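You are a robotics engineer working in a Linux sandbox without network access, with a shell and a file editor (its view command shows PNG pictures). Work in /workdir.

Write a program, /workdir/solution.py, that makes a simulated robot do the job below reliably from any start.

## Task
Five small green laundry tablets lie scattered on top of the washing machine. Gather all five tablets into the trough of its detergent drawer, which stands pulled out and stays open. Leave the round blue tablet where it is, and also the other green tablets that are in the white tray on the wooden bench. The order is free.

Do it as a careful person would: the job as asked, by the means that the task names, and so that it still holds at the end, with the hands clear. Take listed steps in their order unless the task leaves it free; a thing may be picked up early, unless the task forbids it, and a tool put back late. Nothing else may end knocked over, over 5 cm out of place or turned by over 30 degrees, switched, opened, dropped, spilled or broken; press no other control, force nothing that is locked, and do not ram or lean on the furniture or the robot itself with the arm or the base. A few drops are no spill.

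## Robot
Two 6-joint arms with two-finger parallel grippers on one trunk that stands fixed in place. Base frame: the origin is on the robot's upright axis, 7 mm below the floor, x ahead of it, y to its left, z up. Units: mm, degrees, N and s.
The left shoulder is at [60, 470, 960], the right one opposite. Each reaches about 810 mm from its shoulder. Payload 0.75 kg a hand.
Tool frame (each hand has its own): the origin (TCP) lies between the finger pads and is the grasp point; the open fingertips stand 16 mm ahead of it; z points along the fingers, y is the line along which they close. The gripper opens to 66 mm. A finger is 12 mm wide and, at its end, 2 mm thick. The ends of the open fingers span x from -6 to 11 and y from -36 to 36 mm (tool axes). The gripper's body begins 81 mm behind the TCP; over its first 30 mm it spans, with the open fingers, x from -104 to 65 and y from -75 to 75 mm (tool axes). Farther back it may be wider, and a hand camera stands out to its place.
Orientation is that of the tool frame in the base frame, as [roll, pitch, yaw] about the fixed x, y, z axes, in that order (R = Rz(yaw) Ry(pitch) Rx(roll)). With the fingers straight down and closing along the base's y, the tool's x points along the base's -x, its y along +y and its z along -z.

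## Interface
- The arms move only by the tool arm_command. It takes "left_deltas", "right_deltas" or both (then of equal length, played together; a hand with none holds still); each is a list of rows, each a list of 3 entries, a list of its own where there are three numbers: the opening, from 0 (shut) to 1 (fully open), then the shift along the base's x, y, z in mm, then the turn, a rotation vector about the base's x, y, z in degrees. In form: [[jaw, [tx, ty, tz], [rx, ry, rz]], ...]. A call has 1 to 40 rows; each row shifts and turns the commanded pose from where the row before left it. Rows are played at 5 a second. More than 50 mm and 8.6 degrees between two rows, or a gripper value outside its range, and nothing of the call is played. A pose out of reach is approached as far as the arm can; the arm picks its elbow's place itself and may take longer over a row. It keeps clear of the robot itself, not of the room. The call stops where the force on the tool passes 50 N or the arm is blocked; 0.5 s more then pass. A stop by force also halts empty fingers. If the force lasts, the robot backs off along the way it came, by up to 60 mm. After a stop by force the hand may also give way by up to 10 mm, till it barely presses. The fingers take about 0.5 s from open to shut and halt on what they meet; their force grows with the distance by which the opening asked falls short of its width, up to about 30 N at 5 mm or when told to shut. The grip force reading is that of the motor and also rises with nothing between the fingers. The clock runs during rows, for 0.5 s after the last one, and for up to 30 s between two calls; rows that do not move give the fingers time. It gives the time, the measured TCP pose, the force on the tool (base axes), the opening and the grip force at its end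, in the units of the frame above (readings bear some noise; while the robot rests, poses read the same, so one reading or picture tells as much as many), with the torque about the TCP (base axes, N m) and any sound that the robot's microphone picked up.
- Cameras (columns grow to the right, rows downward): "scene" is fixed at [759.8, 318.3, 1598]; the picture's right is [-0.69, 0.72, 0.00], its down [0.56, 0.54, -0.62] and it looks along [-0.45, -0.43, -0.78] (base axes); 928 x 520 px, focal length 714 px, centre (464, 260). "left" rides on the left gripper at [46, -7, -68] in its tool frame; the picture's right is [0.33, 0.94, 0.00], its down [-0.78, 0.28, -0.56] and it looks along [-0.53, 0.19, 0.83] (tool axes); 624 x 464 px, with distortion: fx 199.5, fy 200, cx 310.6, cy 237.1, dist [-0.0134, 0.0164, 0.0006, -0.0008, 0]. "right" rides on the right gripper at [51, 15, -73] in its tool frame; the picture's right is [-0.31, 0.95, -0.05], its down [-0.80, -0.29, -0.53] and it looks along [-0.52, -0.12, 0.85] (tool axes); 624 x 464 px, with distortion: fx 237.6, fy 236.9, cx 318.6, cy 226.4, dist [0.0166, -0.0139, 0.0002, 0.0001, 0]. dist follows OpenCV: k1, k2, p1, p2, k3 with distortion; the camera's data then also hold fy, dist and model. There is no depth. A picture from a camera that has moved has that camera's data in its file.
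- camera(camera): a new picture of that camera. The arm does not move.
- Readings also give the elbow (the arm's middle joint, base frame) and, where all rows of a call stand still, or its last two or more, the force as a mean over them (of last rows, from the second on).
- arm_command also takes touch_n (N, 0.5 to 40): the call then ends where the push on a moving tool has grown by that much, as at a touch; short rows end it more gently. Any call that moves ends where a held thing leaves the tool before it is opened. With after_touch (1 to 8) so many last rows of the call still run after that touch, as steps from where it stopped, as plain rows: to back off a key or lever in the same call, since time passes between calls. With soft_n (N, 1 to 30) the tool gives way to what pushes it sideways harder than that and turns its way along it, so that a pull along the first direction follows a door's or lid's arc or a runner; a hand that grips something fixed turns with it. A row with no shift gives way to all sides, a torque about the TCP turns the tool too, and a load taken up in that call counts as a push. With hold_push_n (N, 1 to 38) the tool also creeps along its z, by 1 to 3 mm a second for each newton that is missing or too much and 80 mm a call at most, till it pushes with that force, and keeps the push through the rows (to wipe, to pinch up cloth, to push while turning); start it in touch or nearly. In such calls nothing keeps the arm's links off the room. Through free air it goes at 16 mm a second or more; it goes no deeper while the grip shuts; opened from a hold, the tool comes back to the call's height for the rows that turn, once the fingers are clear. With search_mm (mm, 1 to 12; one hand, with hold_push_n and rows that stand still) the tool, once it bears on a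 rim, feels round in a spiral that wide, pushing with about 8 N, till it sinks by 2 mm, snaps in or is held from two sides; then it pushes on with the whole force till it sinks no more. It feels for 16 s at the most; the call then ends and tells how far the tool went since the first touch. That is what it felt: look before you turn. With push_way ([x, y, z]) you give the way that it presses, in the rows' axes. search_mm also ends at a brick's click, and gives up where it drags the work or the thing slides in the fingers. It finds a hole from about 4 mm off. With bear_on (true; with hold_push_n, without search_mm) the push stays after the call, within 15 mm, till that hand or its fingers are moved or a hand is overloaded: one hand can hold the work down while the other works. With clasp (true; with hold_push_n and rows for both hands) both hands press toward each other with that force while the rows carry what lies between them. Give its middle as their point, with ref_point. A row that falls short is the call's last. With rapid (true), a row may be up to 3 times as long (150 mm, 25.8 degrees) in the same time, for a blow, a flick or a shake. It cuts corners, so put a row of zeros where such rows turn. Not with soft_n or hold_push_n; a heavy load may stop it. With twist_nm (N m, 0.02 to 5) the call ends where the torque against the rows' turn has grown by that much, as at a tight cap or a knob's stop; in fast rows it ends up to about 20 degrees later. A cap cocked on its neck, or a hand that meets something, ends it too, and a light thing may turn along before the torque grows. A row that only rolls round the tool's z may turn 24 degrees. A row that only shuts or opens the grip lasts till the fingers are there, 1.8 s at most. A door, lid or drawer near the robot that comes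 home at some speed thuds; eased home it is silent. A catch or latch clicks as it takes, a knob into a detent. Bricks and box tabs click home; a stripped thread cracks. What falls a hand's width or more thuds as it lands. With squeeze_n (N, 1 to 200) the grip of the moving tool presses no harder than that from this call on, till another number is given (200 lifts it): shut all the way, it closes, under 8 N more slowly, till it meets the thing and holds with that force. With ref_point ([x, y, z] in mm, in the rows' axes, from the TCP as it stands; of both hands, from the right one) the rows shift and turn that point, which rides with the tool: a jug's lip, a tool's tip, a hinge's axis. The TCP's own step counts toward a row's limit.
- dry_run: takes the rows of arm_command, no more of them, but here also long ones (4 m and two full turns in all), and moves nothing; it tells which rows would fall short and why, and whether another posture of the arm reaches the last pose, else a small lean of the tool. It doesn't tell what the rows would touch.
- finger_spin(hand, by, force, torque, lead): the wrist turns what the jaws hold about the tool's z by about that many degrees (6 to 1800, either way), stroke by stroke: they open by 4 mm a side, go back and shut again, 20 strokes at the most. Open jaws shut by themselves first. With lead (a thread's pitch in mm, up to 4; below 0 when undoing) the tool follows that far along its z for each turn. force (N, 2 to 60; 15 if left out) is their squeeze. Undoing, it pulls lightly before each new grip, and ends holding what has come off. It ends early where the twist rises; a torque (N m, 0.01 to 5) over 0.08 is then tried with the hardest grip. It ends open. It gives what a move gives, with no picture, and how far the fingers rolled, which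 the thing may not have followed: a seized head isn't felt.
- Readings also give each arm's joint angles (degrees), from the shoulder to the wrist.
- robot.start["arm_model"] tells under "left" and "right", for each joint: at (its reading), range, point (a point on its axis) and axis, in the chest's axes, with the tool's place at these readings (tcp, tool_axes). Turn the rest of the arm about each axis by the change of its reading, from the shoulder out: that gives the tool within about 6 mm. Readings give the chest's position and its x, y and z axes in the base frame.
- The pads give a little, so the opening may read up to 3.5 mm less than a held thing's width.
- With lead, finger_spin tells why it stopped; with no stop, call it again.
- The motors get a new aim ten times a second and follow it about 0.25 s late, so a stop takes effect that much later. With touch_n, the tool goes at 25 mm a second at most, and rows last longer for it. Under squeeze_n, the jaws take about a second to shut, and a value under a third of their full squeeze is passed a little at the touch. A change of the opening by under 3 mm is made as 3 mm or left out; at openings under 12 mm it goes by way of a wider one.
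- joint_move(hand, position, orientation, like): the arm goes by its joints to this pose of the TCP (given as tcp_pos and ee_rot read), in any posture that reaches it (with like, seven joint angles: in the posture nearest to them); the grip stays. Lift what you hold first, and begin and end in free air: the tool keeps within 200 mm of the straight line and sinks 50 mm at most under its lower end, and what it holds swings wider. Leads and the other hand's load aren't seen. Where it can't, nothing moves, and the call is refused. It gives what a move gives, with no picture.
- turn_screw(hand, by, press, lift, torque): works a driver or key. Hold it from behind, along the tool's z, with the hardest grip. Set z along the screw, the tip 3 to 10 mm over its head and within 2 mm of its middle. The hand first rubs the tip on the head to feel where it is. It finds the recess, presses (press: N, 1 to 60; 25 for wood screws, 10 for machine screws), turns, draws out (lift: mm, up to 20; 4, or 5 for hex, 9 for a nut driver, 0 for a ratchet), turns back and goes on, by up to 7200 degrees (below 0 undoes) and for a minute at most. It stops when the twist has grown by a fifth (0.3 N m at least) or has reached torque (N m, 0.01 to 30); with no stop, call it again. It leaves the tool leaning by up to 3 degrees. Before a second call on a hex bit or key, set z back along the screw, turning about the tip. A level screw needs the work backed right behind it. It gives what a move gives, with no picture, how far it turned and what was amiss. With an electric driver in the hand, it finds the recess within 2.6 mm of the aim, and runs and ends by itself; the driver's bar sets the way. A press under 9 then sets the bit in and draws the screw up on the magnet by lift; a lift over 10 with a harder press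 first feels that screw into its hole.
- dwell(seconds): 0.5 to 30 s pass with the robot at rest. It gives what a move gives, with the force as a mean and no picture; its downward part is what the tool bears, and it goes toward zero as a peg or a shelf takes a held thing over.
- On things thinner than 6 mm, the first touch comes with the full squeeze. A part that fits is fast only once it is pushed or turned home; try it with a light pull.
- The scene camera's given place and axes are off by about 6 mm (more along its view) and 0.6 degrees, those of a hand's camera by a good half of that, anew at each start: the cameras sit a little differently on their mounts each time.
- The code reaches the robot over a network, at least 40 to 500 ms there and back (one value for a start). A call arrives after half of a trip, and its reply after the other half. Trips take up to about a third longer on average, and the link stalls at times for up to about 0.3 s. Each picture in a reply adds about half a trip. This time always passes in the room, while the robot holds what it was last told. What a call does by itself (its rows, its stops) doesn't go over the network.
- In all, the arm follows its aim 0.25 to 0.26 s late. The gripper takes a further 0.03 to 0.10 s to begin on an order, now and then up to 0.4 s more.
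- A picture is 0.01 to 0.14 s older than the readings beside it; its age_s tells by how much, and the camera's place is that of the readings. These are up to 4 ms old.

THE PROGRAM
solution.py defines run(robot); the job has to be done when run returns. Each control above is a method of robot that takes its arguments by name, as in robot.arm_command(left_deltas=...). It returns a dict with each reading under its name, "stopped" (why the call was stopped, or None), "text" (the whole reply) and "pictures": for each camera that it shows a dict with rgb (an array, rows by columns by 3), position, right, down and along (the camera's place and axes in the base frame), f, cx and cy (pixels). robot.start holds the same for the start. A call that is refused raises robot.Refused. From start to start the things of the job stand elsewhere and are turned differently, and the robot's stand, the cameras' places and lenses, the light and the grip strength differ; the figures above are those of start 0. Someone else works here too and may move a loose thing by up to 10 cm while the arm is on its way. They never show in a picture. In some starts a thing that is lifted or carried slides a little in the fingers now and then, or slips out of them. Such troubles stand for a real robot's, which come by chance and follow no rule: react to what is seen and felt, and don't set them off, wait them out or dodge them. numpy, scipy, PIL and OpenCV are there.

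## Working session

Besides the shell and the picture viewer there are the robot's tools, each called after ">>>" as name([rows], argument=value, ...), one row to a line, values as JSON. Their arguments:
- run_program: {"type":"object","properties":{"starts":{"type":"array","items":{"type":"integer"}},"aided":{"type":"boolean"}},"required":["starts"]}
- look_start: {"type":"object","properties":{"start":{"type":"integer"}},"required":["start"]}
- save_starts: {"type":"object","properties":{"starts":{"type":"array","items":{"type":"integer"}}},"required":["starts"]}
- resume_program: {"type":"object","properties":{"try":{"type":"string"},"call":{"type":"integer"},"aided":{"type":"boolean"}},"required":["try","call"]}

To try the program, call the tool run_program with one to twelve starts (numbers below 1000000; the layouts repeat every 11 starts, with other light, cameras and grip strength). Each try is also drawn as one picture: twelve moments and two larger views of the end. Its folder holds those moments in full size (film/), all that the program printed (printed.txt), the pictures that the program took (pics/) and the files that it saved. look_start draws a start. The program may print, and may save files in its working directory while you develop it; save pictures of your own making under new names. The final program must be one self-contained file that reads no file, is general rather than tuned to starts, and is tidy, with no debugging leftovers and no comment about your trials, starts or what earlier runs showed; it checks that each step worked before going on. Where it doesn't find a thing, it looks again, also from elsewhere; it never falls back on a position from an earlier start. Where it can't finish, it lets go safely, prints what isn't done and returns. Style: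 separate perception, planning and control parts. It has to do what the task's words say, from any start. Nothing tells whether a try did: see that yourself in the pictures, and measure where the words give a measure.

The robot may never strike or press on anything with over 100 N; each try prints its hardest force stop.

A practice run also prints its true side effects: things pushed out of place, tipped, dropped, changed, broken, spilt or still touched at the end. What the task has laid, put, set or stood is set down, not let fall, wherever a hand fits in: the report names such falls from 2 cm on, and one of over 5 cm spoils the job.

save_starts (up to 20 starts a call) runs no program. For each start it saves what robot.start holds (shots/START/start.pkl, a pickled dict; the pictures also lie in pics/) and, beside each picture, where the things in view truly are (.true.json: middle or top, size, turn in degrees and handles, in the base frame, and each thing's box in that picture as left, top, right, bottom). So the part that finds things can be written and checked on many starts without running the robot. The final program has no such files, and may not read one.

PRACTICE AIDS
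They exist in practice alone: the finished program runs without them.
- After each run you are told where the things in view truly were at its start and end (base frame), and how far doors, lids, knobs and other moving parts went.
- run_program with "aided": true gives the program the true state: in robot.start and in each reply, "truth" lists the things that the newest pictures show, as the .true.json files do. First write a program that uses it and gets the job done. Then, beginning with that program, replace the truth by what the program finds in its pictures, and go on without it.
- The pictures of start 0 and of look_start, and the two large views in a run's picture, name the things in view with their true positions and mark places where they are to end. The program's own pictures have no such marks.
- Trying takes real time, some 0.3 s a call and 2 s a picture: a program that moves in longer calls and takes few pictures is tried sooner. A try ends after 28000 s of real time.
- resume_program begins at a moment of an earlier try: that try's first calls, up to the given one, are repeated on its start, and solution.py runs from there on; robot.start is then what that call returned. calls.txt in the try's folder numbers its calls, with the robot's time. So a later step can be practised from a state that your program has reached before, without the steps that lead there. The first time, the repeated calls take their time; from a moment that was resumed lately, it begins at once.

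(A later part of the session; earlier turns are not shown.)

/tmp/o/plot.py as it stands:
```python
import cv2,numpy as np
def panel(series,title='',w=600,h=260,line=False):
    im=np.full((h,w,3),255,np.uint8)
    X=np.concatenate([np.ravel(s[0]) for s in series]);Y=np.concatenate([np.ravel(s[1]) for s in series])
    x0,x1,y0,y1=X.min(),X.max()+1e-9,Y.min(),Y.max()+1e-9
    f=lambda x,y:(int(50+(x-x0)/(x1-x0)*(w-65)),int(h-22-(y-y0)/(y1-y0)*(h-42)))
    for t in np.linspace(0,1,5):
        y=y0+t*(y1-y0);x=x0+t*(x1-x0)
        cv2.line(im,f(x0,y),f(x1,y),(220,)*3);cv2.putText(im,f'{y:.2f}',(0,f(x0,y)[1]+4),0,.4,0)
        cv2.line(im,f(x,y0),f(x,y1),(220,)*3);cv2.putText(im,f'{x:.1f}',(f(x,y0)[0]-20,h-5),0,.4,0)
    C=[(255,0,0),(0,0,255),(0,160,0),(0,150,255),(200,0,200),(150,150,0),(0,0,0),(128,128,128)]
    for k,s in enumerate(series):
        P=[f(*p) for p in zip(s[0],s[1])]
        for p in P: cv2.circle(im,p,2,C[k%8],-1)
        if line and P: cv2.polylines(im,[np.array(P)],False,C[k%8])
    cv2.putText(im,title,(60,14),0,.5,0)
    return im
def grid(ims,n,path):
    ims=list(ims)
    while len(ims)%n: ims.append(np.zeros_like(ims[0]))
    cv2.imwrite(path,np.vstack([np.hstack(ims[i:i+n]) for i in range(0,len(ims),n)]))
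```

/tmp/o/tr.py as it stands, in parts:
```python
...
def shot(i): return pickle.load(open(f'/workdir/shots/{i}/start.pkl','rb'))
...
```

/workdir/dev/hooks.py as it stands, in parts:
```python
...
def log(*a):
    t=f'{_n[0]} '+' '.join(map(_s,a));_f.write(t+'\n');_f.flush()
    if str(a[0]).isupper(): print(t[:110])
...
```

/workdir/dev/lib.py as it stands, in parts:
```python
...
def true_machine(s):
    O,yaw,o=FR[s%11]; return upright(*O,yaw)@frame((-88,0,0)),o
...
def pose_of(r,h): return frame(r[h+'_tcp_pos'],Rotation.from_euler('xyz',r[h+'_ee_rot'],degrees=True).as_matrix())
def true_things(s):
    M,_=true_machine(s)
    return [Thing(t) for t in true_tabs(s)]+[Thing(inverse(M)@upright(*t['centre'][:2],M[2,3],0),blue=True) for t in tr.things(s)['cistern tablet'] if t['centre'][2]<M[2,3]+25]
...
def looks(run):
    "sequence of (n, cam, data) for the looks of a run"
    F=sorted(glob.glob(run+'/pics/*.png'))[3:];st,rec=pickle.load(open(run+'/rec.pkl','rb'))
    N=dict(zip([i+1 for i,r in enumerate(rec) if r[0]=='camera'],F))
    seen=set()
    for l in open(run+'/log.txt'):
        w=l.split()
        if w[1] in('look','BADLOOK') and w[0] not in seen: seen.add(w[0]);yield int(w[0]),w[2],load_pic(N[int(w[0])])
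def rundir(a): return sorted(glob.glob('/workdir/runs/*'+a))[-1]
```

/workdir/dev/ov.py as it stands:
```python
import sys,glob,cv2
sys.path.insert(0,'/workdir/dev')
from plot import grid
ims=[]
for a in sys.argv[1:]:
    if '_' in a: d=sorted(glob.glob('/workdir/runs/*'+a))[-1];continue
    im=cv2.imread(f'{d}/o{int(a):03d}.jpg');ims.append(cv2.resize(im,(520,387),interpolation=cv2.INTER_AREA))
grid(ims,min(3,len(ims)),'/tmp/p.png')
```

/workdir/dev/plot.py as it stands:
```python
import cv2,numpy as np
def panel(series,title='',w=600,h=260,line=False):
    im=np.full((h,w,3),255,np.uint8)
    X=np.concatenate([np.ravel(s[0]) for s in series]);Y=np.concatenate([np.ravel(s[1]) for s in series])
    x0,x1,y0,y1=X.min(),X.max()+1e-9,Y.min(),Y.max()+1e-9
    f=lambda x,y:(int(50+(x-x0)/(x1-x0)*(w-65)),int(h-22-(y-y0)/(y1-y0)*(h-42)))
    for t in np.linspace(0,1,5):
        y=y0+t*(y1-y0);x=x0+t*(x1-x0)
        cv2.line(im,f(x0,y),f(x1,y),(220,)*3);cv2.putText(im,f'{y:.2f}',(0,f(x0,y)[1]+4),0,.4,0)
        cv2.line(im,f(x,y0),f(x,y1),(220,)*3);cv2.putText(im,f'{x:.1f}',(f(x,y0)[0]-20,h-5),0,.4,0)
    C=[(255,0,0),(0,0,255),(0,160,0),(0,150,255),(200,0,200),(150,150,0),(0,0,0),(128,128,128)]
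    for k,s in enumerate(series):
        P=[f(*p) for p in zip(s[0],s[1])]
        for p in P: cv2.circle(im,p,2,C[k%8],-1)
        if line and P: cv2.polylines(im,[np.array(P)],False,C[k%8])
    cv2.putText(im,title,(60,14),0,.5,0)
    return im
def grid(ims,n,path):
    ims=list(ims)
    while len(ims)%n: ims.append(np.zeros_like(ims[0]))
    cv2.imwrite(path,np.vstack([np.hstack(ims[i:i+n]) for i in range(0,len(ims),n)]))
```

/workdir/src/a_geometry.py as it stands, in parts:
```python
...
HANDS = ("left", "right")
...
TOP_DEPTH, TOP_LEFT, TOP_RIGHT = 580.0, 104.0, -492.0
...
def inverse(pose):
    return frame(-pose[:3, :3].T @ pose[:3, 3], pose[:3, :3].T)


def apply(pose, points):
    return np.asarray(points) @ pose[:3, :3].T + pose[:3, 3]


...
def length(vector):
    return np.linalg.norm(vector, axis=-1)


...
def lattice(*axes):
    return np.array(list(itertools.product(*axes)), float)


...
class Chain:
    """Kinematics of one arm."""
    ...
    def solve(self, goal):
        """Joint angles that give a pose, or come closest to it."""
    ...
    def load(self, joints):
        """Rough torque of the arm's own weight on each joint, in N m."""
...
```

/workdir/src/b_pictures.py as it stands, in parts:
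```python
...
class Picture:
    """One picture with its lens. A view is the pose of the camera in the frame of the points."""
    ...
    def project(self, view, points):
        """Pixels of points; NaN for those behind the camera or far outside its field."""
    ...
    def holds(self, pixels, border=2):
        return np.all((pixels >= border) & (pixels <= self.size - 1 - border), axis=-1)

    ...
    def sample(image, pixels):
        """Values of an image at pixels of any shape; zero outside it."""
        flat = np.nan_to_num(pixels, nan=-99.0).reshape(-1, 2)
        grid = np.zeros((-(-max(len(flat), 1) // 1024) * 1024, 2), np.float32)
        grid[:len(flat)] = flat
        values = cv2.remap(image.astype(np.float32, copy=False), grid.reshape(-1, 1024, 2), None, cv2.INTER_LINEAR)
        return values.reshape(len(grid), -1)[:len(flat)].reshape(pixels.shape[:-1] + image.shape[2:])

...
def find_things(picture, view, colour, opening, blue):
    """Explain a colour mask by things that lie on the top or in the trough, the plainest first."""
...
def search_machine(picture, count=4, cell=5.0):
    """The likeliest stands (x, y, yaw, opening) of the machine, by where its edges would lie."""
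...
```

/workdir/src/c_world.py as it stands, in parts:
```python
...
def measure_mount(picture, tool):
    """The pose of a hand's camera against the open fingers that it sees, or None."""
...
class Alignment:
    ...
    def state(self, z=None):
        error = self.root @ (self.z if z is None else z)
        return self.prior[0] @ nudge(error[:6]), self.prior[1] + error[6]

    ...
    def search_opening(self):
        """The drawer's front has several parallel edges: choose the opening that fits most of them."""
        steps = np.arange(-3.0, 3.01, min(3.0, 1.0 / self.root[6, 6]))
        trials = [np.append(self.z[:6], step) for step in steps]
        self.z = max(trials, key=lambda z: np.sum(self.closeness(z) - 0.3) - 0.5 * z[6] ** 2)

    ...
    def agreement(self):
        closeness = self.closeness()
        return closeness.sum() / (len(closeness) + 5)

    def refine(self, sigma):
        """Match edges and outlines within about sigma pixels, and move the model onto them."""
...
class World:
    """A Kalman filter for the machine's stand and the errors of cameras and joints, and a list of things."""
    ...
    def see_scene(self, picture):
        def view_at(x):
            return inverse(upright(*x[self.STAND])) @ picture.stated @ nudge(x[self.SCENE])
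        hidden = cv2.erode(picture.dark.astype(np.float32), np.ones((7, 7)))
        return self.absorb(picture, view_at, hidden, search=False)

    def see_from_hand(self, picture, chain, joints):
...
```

View /tmp/p.png

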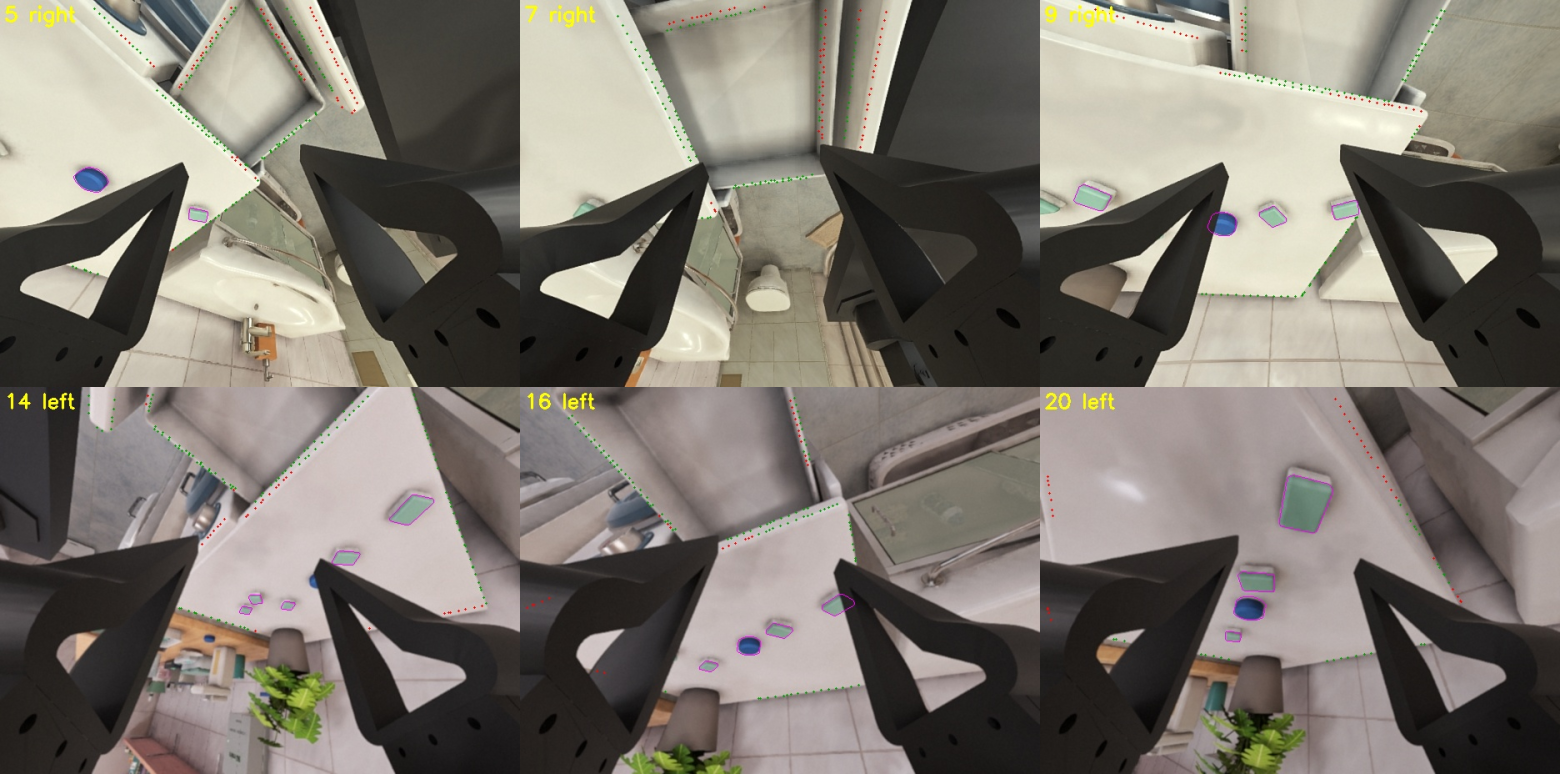

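```bash
cd /workdir && python -c "
import cv2,numpy as np
a=[cv2.resize(cv2.imread('runs/010_start7/o%03d.jpg'%k),None,fx=1.4,fy=1.4,interpolation=cv2.INTER_CUBIC) for k in (7,20)]
cv2.imwrite('/tmp/p.png',np.hstack(a))"
```

```text
(no output)
```

View /tmp/p.png

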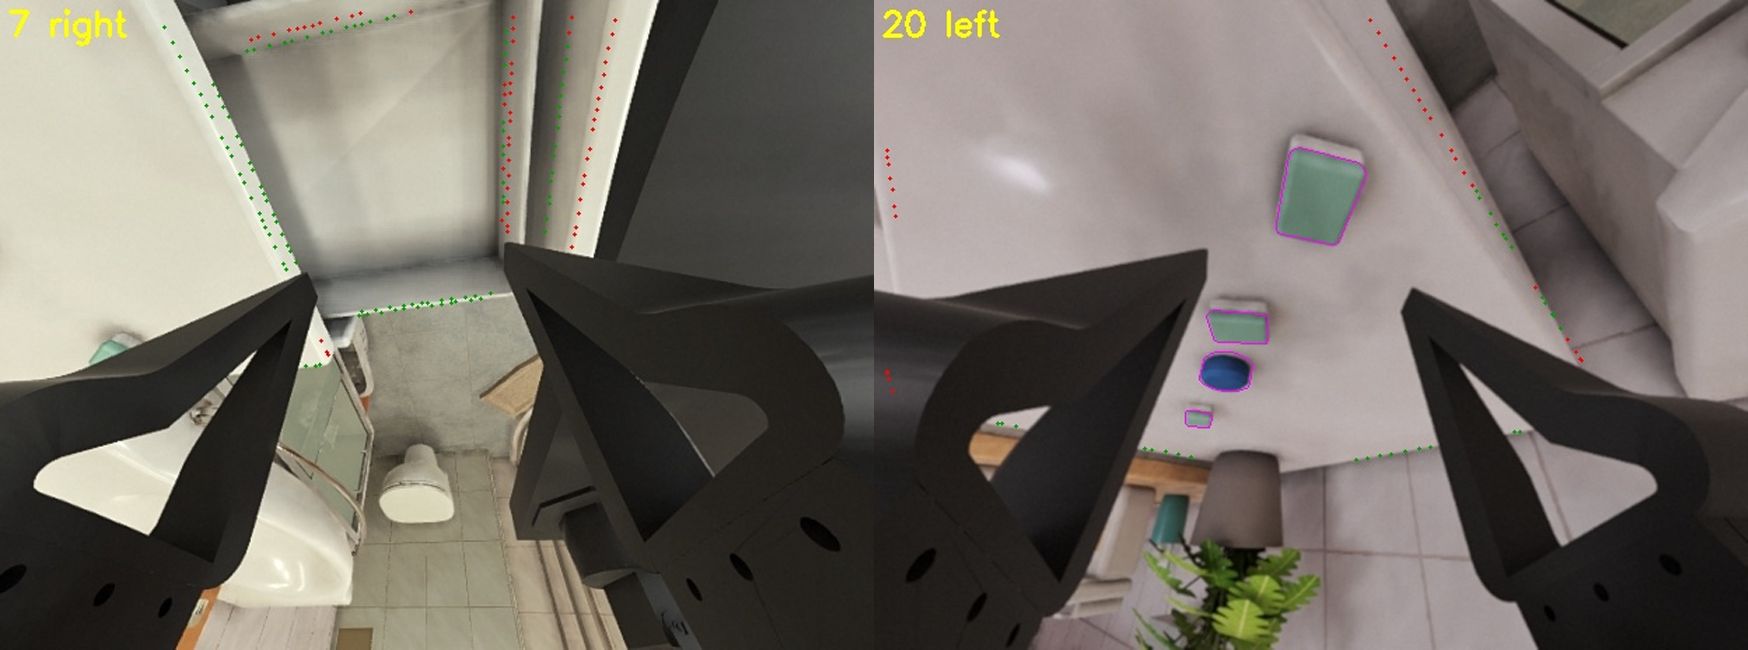

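```bash
cd /workdir && cat > dev/r1.py <<'E'
"replay the looks of runs: agreement and error of the things found against the truth"
from lib import *
from multiprocessing import Pool
cv2.setNumThreads(1)
def setup(name):
    d=rundir(name);s=int(name.split('start')[1]);st,rec=pickle.load(open(d+'/rec.pkl','rb'))
    mounts={h:measure_mount(Picture(st['pictures'][h]),pose_of(st,h)) for h in HANDS};ch={h:Chain(st,h) for h in HANDS}
    stated={h:inverse(pose_of(st,h))@Picture(st['pictures'][h]).stated for h in HANDS}
    L=[(n,c,Picture(x)) for n,c,x in looks(d)]
    L=[(n,c,p,None if c=='scene' else ch[c].solve(p.stated@inverse(stated[c]))) for n,c,p in L]
    f=f'/tmp/stand_{name}.pkl'
    if not os.path.exists(f): pickle.dump(search_machine(L[0][2]),open(f,'wb'))
    return s,World(pickle.load(open(f,'rb'))[0][1],mounts),ch,L
def one(name):
    s,w,ch,L=setup(name);out=[];t0=time.time();T=true_things(s)
    for n,c,p,q in L[:LIM]:
        if c=='scene':
            a=w.see_scene(p)
            if n>3: continue
        else: a=w.see_from_hand(p,ch[c],q)
        E=[min(length(t.centre-u.centre) for u in T) for t in w.fit.things if t.blur<8 and not t.in_drawer];E=[e for e in E if e<20]
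        out.append(f"{n}{c[0]}:{100*w.fit.agreement():.0f}{'' if a else 'X'}/{np.median(E) if E else 0:.0f}")
    return f'{name} {time.time()-t0:.0f}s '+' '.join(out)
if __name__=='__main__':
    LIM=int(sys.argv[1]);print('\n'.join(Pool(2).map(one,sys.argv[2:] or ['009_start0']+[f'010_start{k}' for k in (2,3,5,6,7,9)],1)))
E
cd dev && OMP_NUM_THREADS=1 python r1.py 99
```

```text
009_start0 19s 3s:84/1 5l:77/1 7l:74/0 9l:80/0 12l:84/2 17l:82/1 27l:66/0 30l:74/2 33l:61/2 44l:64/0 47l:73/1 50l:45/4 61l:75/0 66r:85/1 68r:73/1 70r:80/1 72r:86/1 78r:87/1 88r:72/1 93l:84/2 98l:77/0 109l:78/0 112l:80/0 114l:79/0 117l:81/0 119l:81/0 124r:78/3 127r:75/3 141r:85/0 146l:79/1 149l:80/0 159l:73/0 162l:80/0 164l:80/0 167l:77/0 169l:77/0 172l:72/0
010_start2 16s 3s:83/1 5l:57/2 7l:62/1 9l:68/1 12l:79/2 15l:81/2 28l:70/0 33r:68/1 35r:61/2 37r:57/2 39r:45/1 42r:47/2 52r:64/0 57l:68/0 60l:72/0 71l:60/0 76r:69/2 79r:70/1 89r:66/0 94l:69/0 97l:73/0 107l:55/0 112r:75/2 117r:74/2 127r:71/0 132l:67/0 135l:59/0 145l:73/0 150r:56/2 153r:64/2 163r:71/0 168l:70/2 171l:77/0 181l:68/0 184l:67/0
010_start3 12s 3s:83/4 5l:55/2 7l:72/2 9l:60/2 12l:86/1 17l:83/1 28l:61/0 31l:71/1 35l:71/2 49l:60/0 52l:79/1 55l:73/2 65l:60/0 70r:77/2 72r:62/3 74r:83/2 76r:78/2 79r:71/2 89r:72/2 94l:51/0 97l:50/0 108l:55/0 113r:82/3 119r:76/3 131r:74/0 136l:57/0 139l:52/0 149l:59/0 152l:53/0
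010_start5 14s 3s:67/0 5l:75/0 7l:77/1 9l:72/1 14r:70/2 16r:63/1 18r:62/1 20r:72/2 23r:73/1 35r:70/1 40l:73/0 47l:74/0 57l:74/0 60l:73/0 62l:85/1 65l:85/1 76l:78/0 79l:74/0 83r:77/3 86r:78/2 96r:69/0 101l:80/0 105l:80/0 116l:68/0 121r:88/0 124r:78/1 134r:70/0 137r:75/1 142r:68/2 156r:70/0 161l:79/0 163l:72/0 169l:51/0 179l:77/0 182l:73/0 184l:77/0 186l:70/0 188l:69/0 190l:86/0 194r:74/0 196r:84/2 198r:83/0 200r:78/2
010_start6 15s 3s:81/2 5r:54/10 7r:58/0 9r:55/7 12r:70/2 15r:71/2 25r:66/0 28r:85/3 33r:82/2 44r:53/0 47r:81/3 50r:54/3 63r:74/0 66r:71/2 69r:61/2 81r:70/0 84r:78/2 87r:46/7 90r:64/14 93r:65/14 96r:33X/13 107r:68/0 110r:61/0
010_start7 15s 3s:79/2 5r:54/5 7r:46/0 9r:57/9 14l:64/3 16l:63/2 18l:80/1 20l:34X/14 22l:34X/13 27r:48/6 31r:51/8 45r:60/0 49r:68/4 53r:64/5 67r:44/0 70r:69/5 74r:63/7 80r:73/0 83r:76/4 89r:71/0 105r:54/4 108r:79/3 113r:69/3 129r:59/0 132r:82/6 141r:75/6 158r:60/0 161r:46/0
010_start9 11s 3s:84/1 5l:67/0 7l:72/1 9l:60/1 12l:66/0 15l:69/1 26l:64/0 29l:85/0 32l:81/1 43l:66/0 48r:72/0 50r:68/3 52r:75/1 54r:84/1 57r:75/2 68r:59/0 73l:67/0 78l:80/0 89l:75/0 94r:82/6 97r:75/6 108r:84/0 113l:79/0 116l:75/0 129l:67/0 134r:76/3 137r:73/3 150r:59/0 155l:71/0 159l:73/0 169l:64/0 172l:63/0
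```

```bash
cd /workdir/dev && cat > r2.py <<'E'
"many starts on one picture"
from r1 import *
def one(a):
    name,k=a;s,w,ch,L=setup(name);T=true_things(s);w.see_scene(L[0][2])
    n,c,p,q=[l for l in L if l[0]==k][0]
    w.see_from_hand(p,ch[c],q);f=w.fit;z0=f.z.copy();rng=np.random.default_rng(0);R=[]
    for i in range(40):
        f.things=[];f.z=z0+rng.normal(size=7)*(.5 if i else 0)
        for sg in (8,6,4,3,2): f.refine(sg)
        f.search_opening();f.refine(1.5);f.refine(1.2)
        if any(length(f.z-r[1])<.25 for r in R): continue
        z=f.z.copy();a=f.agreement();f.find_things();E=[min(length(t.centre-u.centre) for u in T) for t in f.things if t.blur<12]
        R.append((a,z,np.round(E),f.state()[0][:3,3],f.state()[1]))
    R.sort(key=lambda r:-r[0])
    return f'{name} {k} o={true_machine(s)[1]:.0f}\n'+'\n'.join(f'  {r[0]:.2f} z{length(r[1]):.1f} {r[2]} {r[3]} {r[4]:.0f}' for r in R[:4])
if __name__=='__main__': print('\n'.join(Pool(2).map(one,[('010_start7',5),('010_start7',7),('010_start7',14),('010_start6',5),('010_start6',7),('010_start2',5),('010_start3',5)],1)))
E
OMP_NUM_THREADS=1 python r2.py
```

```text
010_start7 5 o=160
  0.73 z1.5 [2. 2.] [-108.   -34.4  237.8] 160
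  0.62 z2.1 [4. 4.] [-102.7  -30.9  240.5] 157
  0.59 z2.2 [1. 1.] [-109.   -30.5  241.3] 156
  0.54 z1.9 [ 6. 10.] [-108.6  -40.1  250.9] 161
010_start7 7 o=160
  0.74 z1.4 [] [-91.7 -40.8 149. ] 159
  0.71 z1.5 [] [-92.5 -43.1 150.1] 160
  0.64 z1.7 [] [-92.2 -45.5 150.8] 161
  0.54 z2.1 [] [-87.4 -50.5 159.5] 161
010_start7 14 o=160
  0.71 z2.6 [2. 2. 4.] [-88.9  68.9 210.2] 159
  0.61 z2.4 [4. 4. 2.] [-90.5  67.2 211.5] 159
  0.32 z2.8 [23. 24.] [-89.5  56.6 207.7] 159
010_start6 5 o=195
  0.65 z1.9 [1. 4.] [-116.4  -43.   242.4] 194
  0.61 z2.1 [2. 3.] [-114.2  -39.9  243.5] 193
  0.58 z2.2 [11. 10.] [-109.6  -46.1  254.5] 196
  0.55 z2.7 [7. 7.] [-116.7  -49.1  250.2] 199
010_start6 7 o=195
  0.67 z2.1 [] [-97.8 -47.6 156.8] 194
  0.64 z2.2 [] [-96.5 -52.6 153.9] 196
  0.61 z2.8 [] [-88.8 -50.7 154.7] 197
  0.56 z2.1 [] [-92.8 -55.2 165.4] 196
010_start2 5 o=134
  0.59 z1.6 [1. 2. 2. 3.] [-102.7   26.   247.1] 134
  0.57 z1.1 [1. 1. 4. 3.] [-101.9   28.7  242.6] 136
  0.57 z2.3 [2. 3. 3. 3.] [-103.5   24.2  249.5] 133
  0.56 z2.1 [1. 2. 3. 3.] [-103.2   25.1  248.1] 133
010_start3 5 o=194
  0.58 z1.1 [0. 2. 1. 1. 1.] [-144.1   29.   235.6] 198
  0.56 z2.5 [8. 9. 7. 7. 7.] [-136.1   28.5  238. ] 192
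  0.55 z1.0 [1. 3. 1. 2. 2.] [-142.8   28.8  236.2] 197
  0.55 z1.5 [1. 2. 2. 1. 2.] [-145.    28.2  237.2] 195
```

```bash
cd /workdir && python dev/ov.py 010_start6 84 87 90 010_start9 94 009_start0 50 010_start7 132; grep -v miss runs/010_start6/log.txt | cut -c1-170 | sed -n '/^82/,$p'
```

```text
82 look scene a0.81 z0.5 o197 D(-145,21) D(-136,-23) D(-88,-45) D(-66,-6) T(127,-330) B(199,-95)
84 look right a0.78 z0.8 o197 D(-145,21) D(-136,-23) D(-88,-45) D(-66,-6) T(128,-329) B(199,-95)
84 grasp right (129,-326,20.0 a89 t0 r0) m 8.1 w 28.0
87 look right a0.46 z1.3 o197 D(-145,21) D(-136,-23) D(-88,-45) D(-66,-6) T(120,-330) B(199,-95)
87 MISS
90 look right a0.64 z2.7 o197 D(-145,21) D(-136,-23) D(-88,-45) D(-66,-6) T(113,-329) B(199,-95)
91 look scene a0.84 z0.5 o199 D(-145,21) D(-136,-23) D(-88,-45) D(-66,-6) T(113,-329) B(199,-95)
93 look right a0.65 z0.6 o199 D(-145,21) D(-136,-23) D(-88,-45) D(-66,-6) T(113,-329) B(199,-95)
93 grasp right (113,-326,20.0 a89 t0 r0) m 8.1 w 28.0
96 BADLOOK right a0.33 z0.2 o199 D(-145,21) D(-136,-23) D(-88,-45) D(-66,-6) T(113,-329) B(199,-95)
96   at (113,-327,19.2 a89 t-0 r0) foot [1.4 0.3 19.2]
97   width 27.2
99   snap 27.2
99 down right (-95,46,-79.7 a90 t0 r0)
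102   snap 27.2
103   at (-94,46,-77.7 a90 t-0 r-0)
107 look right a0.68 z3.2 o199 D(-147,20) D(-138,-24) D(-88,-45) D(-84,47) D(-66,-8) B(199,-95)
108 look scene a0.83 z0.4 o199 D(-147,20) D(-138,-24) D(-88,-45) D(-84,47) D(-66,-8) B(199,-95)
110 look right a0.61 z2.2 o199 D(-146,21) D(-137,-22) D(-88,-45) D(-84,48) D(-66,-6) B(199,-95)
112 END F33 real 377
```

View /tmp/p.png

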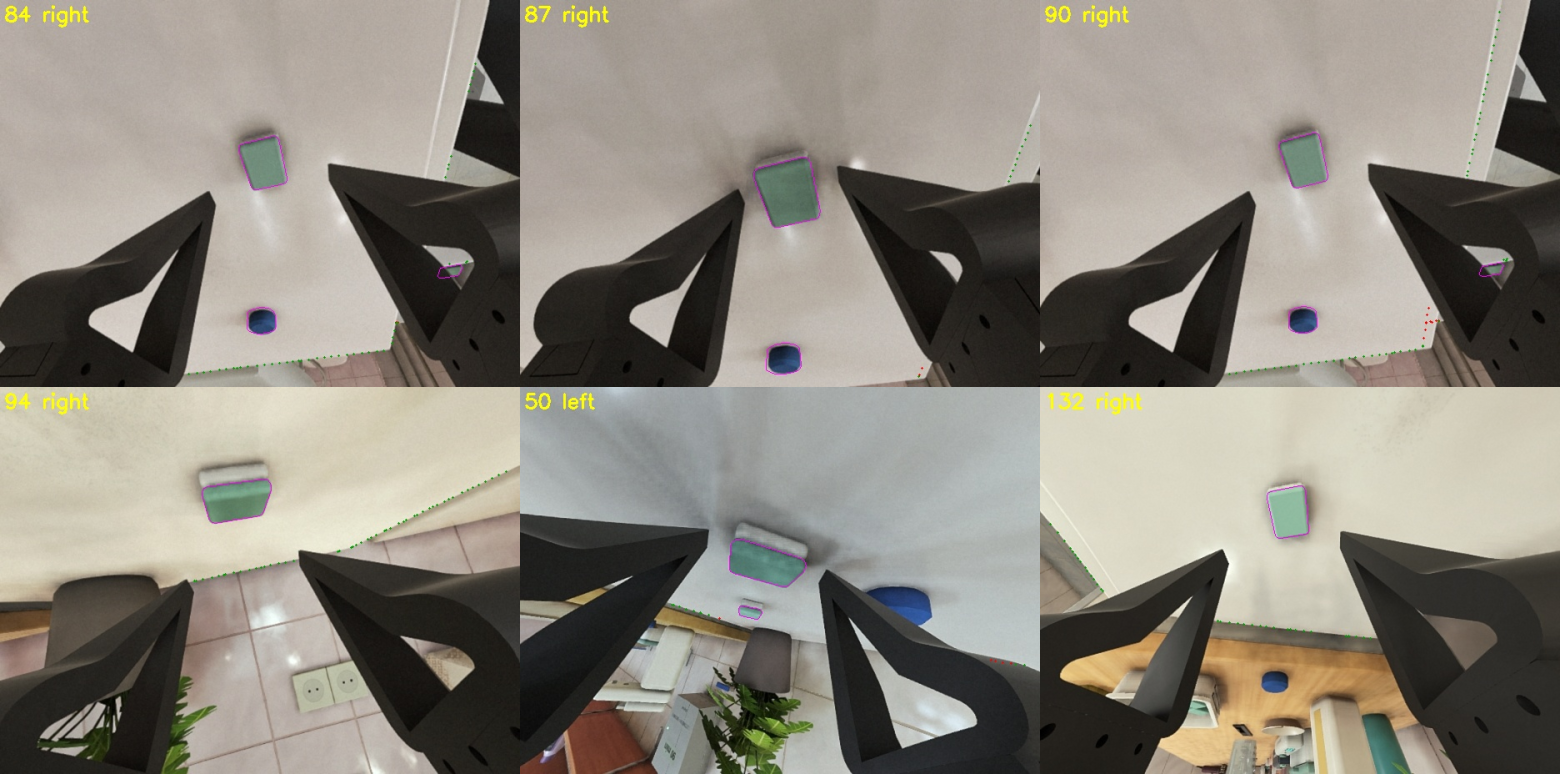

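```bash
cd /workdir && for s in 3 6 7; do echo == $s; awk '/ down /{p=1} p&&!/snap/{print} / at /{p=0}' runs/010_start$s/log.txt | sed 's/ *miss [a-z]* /m/; s/\] \[.*$/]/' | cut -d' ' -f2- | tr '\n' ' ' | sed 's/down/\ndown/g'; echo; done
```

```text
== 3

down left (-106,-48,-80.0 a-90 t0 r0) -1.8 0.4] -0.2 -1.1]   at (-107,-48,-81.1 a-90 t-0 r-0) 
down left (-150,-23,-75.7 a-180 t10 r0) -0.4 -1.7] -0.7 5.4] -1.3 3.6] -1.2 3.4] -1.1 2.3]   at (-150,-24,-73.4 a180 t10 r0) 
down left (-63,-29,-75.7 a-30 t30 r0) -0.5 -0.5] -0.5 0.3]   at (-63,-29,-75.4 a-30 t30 r0) 
down right (41,-70,23.4 a60 t45 r0) -0.3 -1.5] 0.8 0.5]   at (41,-69,23.9 a60 t45 r0) 
down left (-107,-1,-77.8 a-120 t10 r0) 0.8 -1.6] 0 -0.6]   at (-106,-1,-78.4 a-120 t10 r-0) 
down right (42,-68,22.3 a60 t45 r0) 0.7 -2] -0.1 -1.2] -0.1 2.5] 0.2 0.7]   at (42,-68,23.0 a60 t45 r-0) 
down left (-106,37,-76.4 a-90 t10 r0) -0.5 0.8] 1 -0.1]   at (-105,38,-76.5 a-90 t10 r0) 
== 6

down right (-85,-42,-79.8 a90 t0 r0) -0.5 -0.1] 0.9 0.5]   at (-85,-40,-79.3 a90 t0 r-0) 
down right (-63,-8,-77.3 a30 t10 r0) -1.6 -0.4] -0.4 2.5] -0.4 1.2]   at (-63,-7,-76.1 a30 t10 r0) 
down right (-141,-22,-78.9 a-180 t0 r0) 0.8 -1.2] 0.4 4.2] 0.5 2.6] 0.6 0.2]   at (-141,-21,-78.7 a-180 t-0 r-0) 
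down right (-146,22,-77.5 a-180 t10 r0) 0.3 -0.9] 1 -0.4] 0.3 -0.5]   at (-146,23,-78.0 a-180 t10 r0) 
down right (-95,46,-79.7 a90 t0 r0) 0.9 -0.4] -0.6 2]   at (-94,46,-77.7 a90 t-0 r-0) 
== 7

down right (-107,-35,-73.7 a-180 t20 r12) -1.1 0.3] -0.6 7.2] -0.2 7] 0.3 6.9] 0.7 6.8]   at (-105,-34,-66.9 a180 t20 r12) 
down right (-109,22,-75.5 a-180 t10 r0) 0.9 0] 2.2 5.5] 1.9 3.8] 2.1 3.8] 2.2 3]   at (-108,25,-72.4 a180 t10 r-0) 
down right (-68,23,-75.5 a0 t10 r0) STOPPED stopped in row 9 (right hand): the held thing left the tool; the commanded pose is now the measured one MISS look right a0.73 z1.1 o158 D(-107,31) D(-102,-29) T(130,69) T(184,-328) B(195,-104) T(204,-183) look scene a0.78 z0.7 o158 D(-107,31) D(-102,-28) T(130,69) T(184,-328) B(195,-104) T(204,-183) 1.5 14] look right a0.76 z0.9 o158 D(-107,31) D(-102,-28) T(130,69) T(184,-328) B(196,-104) T(204,-184) grasp right (204,-184,21.8 a32 t15 r0) m 6.4 w 36.0 0.6 12.7] 1 3.8] 0.2 -0.6] 0.8 2.8] -0.8 -0.4] look right a0.71 z1.5 o158 D(-107,31) D(-102,-28) T(130,69) T(184,-328) B(196,-104) T(203,-184)   at (204,-184,21.5 a32 t15 r-0) foot [5.8 0.4 20.7] 
down right (-68,23,-76.4 a0 t10 r0) -1.1 10.5] -1.4 3.2] -3.7 3.6] -2.2 2.3] 2.1 6.6] 1.6 4.1] 1.3 4] -2.6 4.4]   at (-64,20,-72.0 a-0 t10 r-0) 
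down right (-42,-28,-75.3 a-30 t30 r0) -1.5 11.6] 0.2 3.5] 0.3 12.4] -4.1 2.6] 0.7 4.9] -1 4.3] -7 0.6] -5.1 0.8]   at (-43,-33,-74.6 a-30 t31 r-1) 
down right (-22,8,-72.5 a0 t10 r0) -1.2 10.8] -2.4 4.8] 1.2 7.5] -1.6 2.9] -0.2 4.4] 0.4 3.9] 1.6 5.4] -3.3 1.4]   at (-23,4,-71.1 a-0 t10 r-0) 
```

```bash
cd /workdir/dev && cat > c2.py <<'E'
"tablet tints against the candidate whites"
from r1 import *
def whites(p,view):
    tint=p.log[...,1:]-p.log[...,:1]
    px=p.project(view,lattice(range(10,330,5),np.arange(TOP_RIGHT+40,TOP_LEFT-10,5),[0]));px=px[p.sample(~p.dark,px)>.99]
    if len(px)<60: return None
    mod=~p.dark&(p.brightness<228)
    return tint,np.median(p.sample(p.brightness,px)),np.median(p.sample(tint,px),0),np.median(tint[mod],0)
def rows(p,view,things,tag):
    W=whites(p,view)
    if W is None: return []
    tint,b,top,allm=W;R=[]
    for t in things:
        if t.blue: continue
        px=p.project(view,apply(t.body,lattice((-6,0,6),(-5,0,5),[8.5])))
        if p.holds(px).all() and p.sample(p.shaded,px).max()==0: R.append((tag,int(t.in_drawer),b,np.median(p.sample(p.brightness,px)),*np.median(p.sample(tint,px),0),*top,*allm))
    return R
def one(name):
    if isinstance(name,int):
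        p=Picture(tr.shot(name)['pictures']['scene']);w=World(pickle.load(open(f'/tmp/st{name}.pkl','rb'))[0][1],{});w.see_scene(p)
        return rows(p,w.fit.state()[0],true_things(name),f's{name}')
    s,w,ch,L=setup(name);R=[]
    for n,c,p,q in L:
        w.see_scene(p) if c=='scene' else w.see_from_hand(p,ch[c],q)
        R+=rows(p,w.fit.state()[0],[t for t in w.fit.things if t.blur<8],f'{s}{c[0]}{n}')
    return R
if __name__=='__main__':
    R=sum(Pool(2).map(one,['009_start0']+[f'010_start{k}' for k in (2,3,5,6,7,9)]+list(range(60)),1),[]);pickle.dump(R,open('/tmp/tints.pkl','wb'))
E
ls /tmp/st*.pkl | wc -l; OMP_NUM_THREADS=1 python c2.py && python - <<'E'
import pickle,numpy as np
np.set_printoptions(precision=2,suppress=True,linewidth=200)
R=pickle.load(open('/tmp/tints.pkl','rb'));A=np.array([r[1:] for r in R]);print(len(A))
for lo,hi in ((0,170),(170,200),(200,220),(220,232),(232,242),(242,256)):
  for dr in (0,1):
    S=A[(A[:,1]>=lo)&(A[:,1]<hi)&(A[:,0]==dr)]
    if not len(S): continue
    print(lo,hi,'drawer' if dr else 'top',len(S))
    for nm,W in (('top',S[:,5:7]),('all',S[:,7:9])):
        g,b=(S[:,3:5]-W).T;print('   ',nm,'g',np.percentile(g,(0,2,50,100)),'ratio',np.percentile(b/g,(0,2,50,98,100)))
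E
```

```text
67
883
0 170 top 64
    top g [0.23 0.23 0.27 0.32] ratio [0.36 0.38 0.71 0.76 0.77]
    all g [0.24 0.25 0.29 0.33] ratio [0.53 0.54 0.8  0.92 0.96]
0 170 drawer 6
    top g [0.26 0.26 0.26 0.28] ratio [0.48 0.5  0.62 0.63 0.63]
    all g [0.28 0.28 0.28 0.29] ratio [0.51 0.54 0.78 0.8  0.8 ]
170 200 top 213
    top g [0.14 0.16 0.26 0.34] ratio [0.53 0.55 0.69 0.79 0.82]
    all g [0.16 0.17 0.27 0.34] ratio [0.56 0.59 0.76 0.94 0.98]
170 200 drawer 123
    top g [0.18 0.2  0.27 0.3 ] ratio [0.4  0.43 0.54 0.69 0.69]
    all g [0.18 0.2  0.28 0.31] ratio [0.43 0.47 0.57 0.75 0.78]
200 220 top 205
    top g [0.15 0.17 0.24 0.31] ratio [0.45 0.47 0.68 0.8  0.84]
    all g [0.16 0.18 0.26 0.33] ratio [0.49 0.51 0.8  1.01 1.03]
200 220 drawer 62
    top g [0.19 0.19 0.27 0.3 ] ratio [0.38 0.4  0.6  0.7  0.72]
    all g [0.2  0.2  0.28 0.32] ratio [0.38 0.52 0.7  0.83 0.87]
220 232 top 78
    top g [0.04 0.15 0.2  0.3 ] ratio [-2.    0.44  0.66  0.77  0.78]
    all g [0.09 0.15 0.23 0.34] ratio [0.48 0.61 0.77 1.02 1.02]
220 232 drawer 20
    top g [0.18 0.18 0.22 0.27] ratio [0.52 0.53 0.65 0.72 0.72]
    all g [0.19 0.2  0.23 0.28] ratio [0.66 0.67 0.75 0.86 0.86]
232 242 top 27
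    top g [0.15 0.15 0.2  0.27] ratio [0.57 0.59 0.7  0.83 0.83]
    all g [0.17 0.17 0.23 0.32] ratio [0.77 0.78 0.95 1.08 1.14]
232 242 drawer 7
    top g [0.2  0.21 0.25 0.27] ratio [0.47 0.49 0.63 0.69 0.69]
    all g [0.23 0.23 0.27 0.28] ratio [0.65 0.65 0.71 0.86 0.88]
242 256 top 46
    top g [-0.01 -0.01  0.12  0.24] ratio [-29.79  -2.6    0.56  37.21  94.12]
    all g [0.18 0.18 0.24 0.28] ratio [0.66 0.81 0.99 1.16 1.18]
242 256 drawer 32
    top g [0.04 0.04 0.18 0.28] ratio [-0.94 -0.85  0.45  0.67  0.68]
    all g [0.22 0.22 0.3  0.32] ratio [0.61 0.67 0.79 0.96 0.96]
```

```bash
cd /workdir && python dev/ov.py 010_start7 34 37 77 97 116 121; grep -h snap runs/010_start*/log.txt | awk '{print $3}' | sort -n | uniq -c | tr '\n' ';'; python - <<'E'
import pickle
st,rec=pickle.load(open('/workdir/runs/010_start7/rec.pkl','rb'));print([k for k in rec[77][2]]);print(rec[0][2]['text'][:300])
E
```

```text
     10 27.2;     29 27.3;     16 27.4;      3 28.1;      2 28.3;      5 35.1;      2 35.2;     14 35.3;      2 35.4;      2 38.3;['stopped', 'text', 'clock', 'left_tcp_pos', 'left_ee_rot', 'left_wrist_force', 'left_torque', 'left_gripper_width', 'left_grip_force', 'left_joint angles', 'left_elbow', 'right_tcp_pos', 'right_ee_rot', 'right_wrist_force', 'right_torque', 'right_gripper_width', 'right_grip_force', 'right_joint angles', 'right_elbow', "right joints allow a turn about the tool's z of", 'chest position', 'chest axes', 'stopped in row 9 (right hand)']
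clock: 1.8
left_tcp_pos: [305.4, 420.0, 1113.7]
left_ee_rot: [179.8, -1.1, -179.8]
left_wrist_force: [11.8, -1.5, 5.8]
left_torque: [-0.02, -0.36, -0.03]
left_gripper_width: 65.9
left_grip_force: 0.0
left_joint angles: [11.5, -19.0, 0.0, 99.3, 0.0, 100.9, 11.7]
left_elbow: [19.9, 477.9, 1263.1]
righ
```

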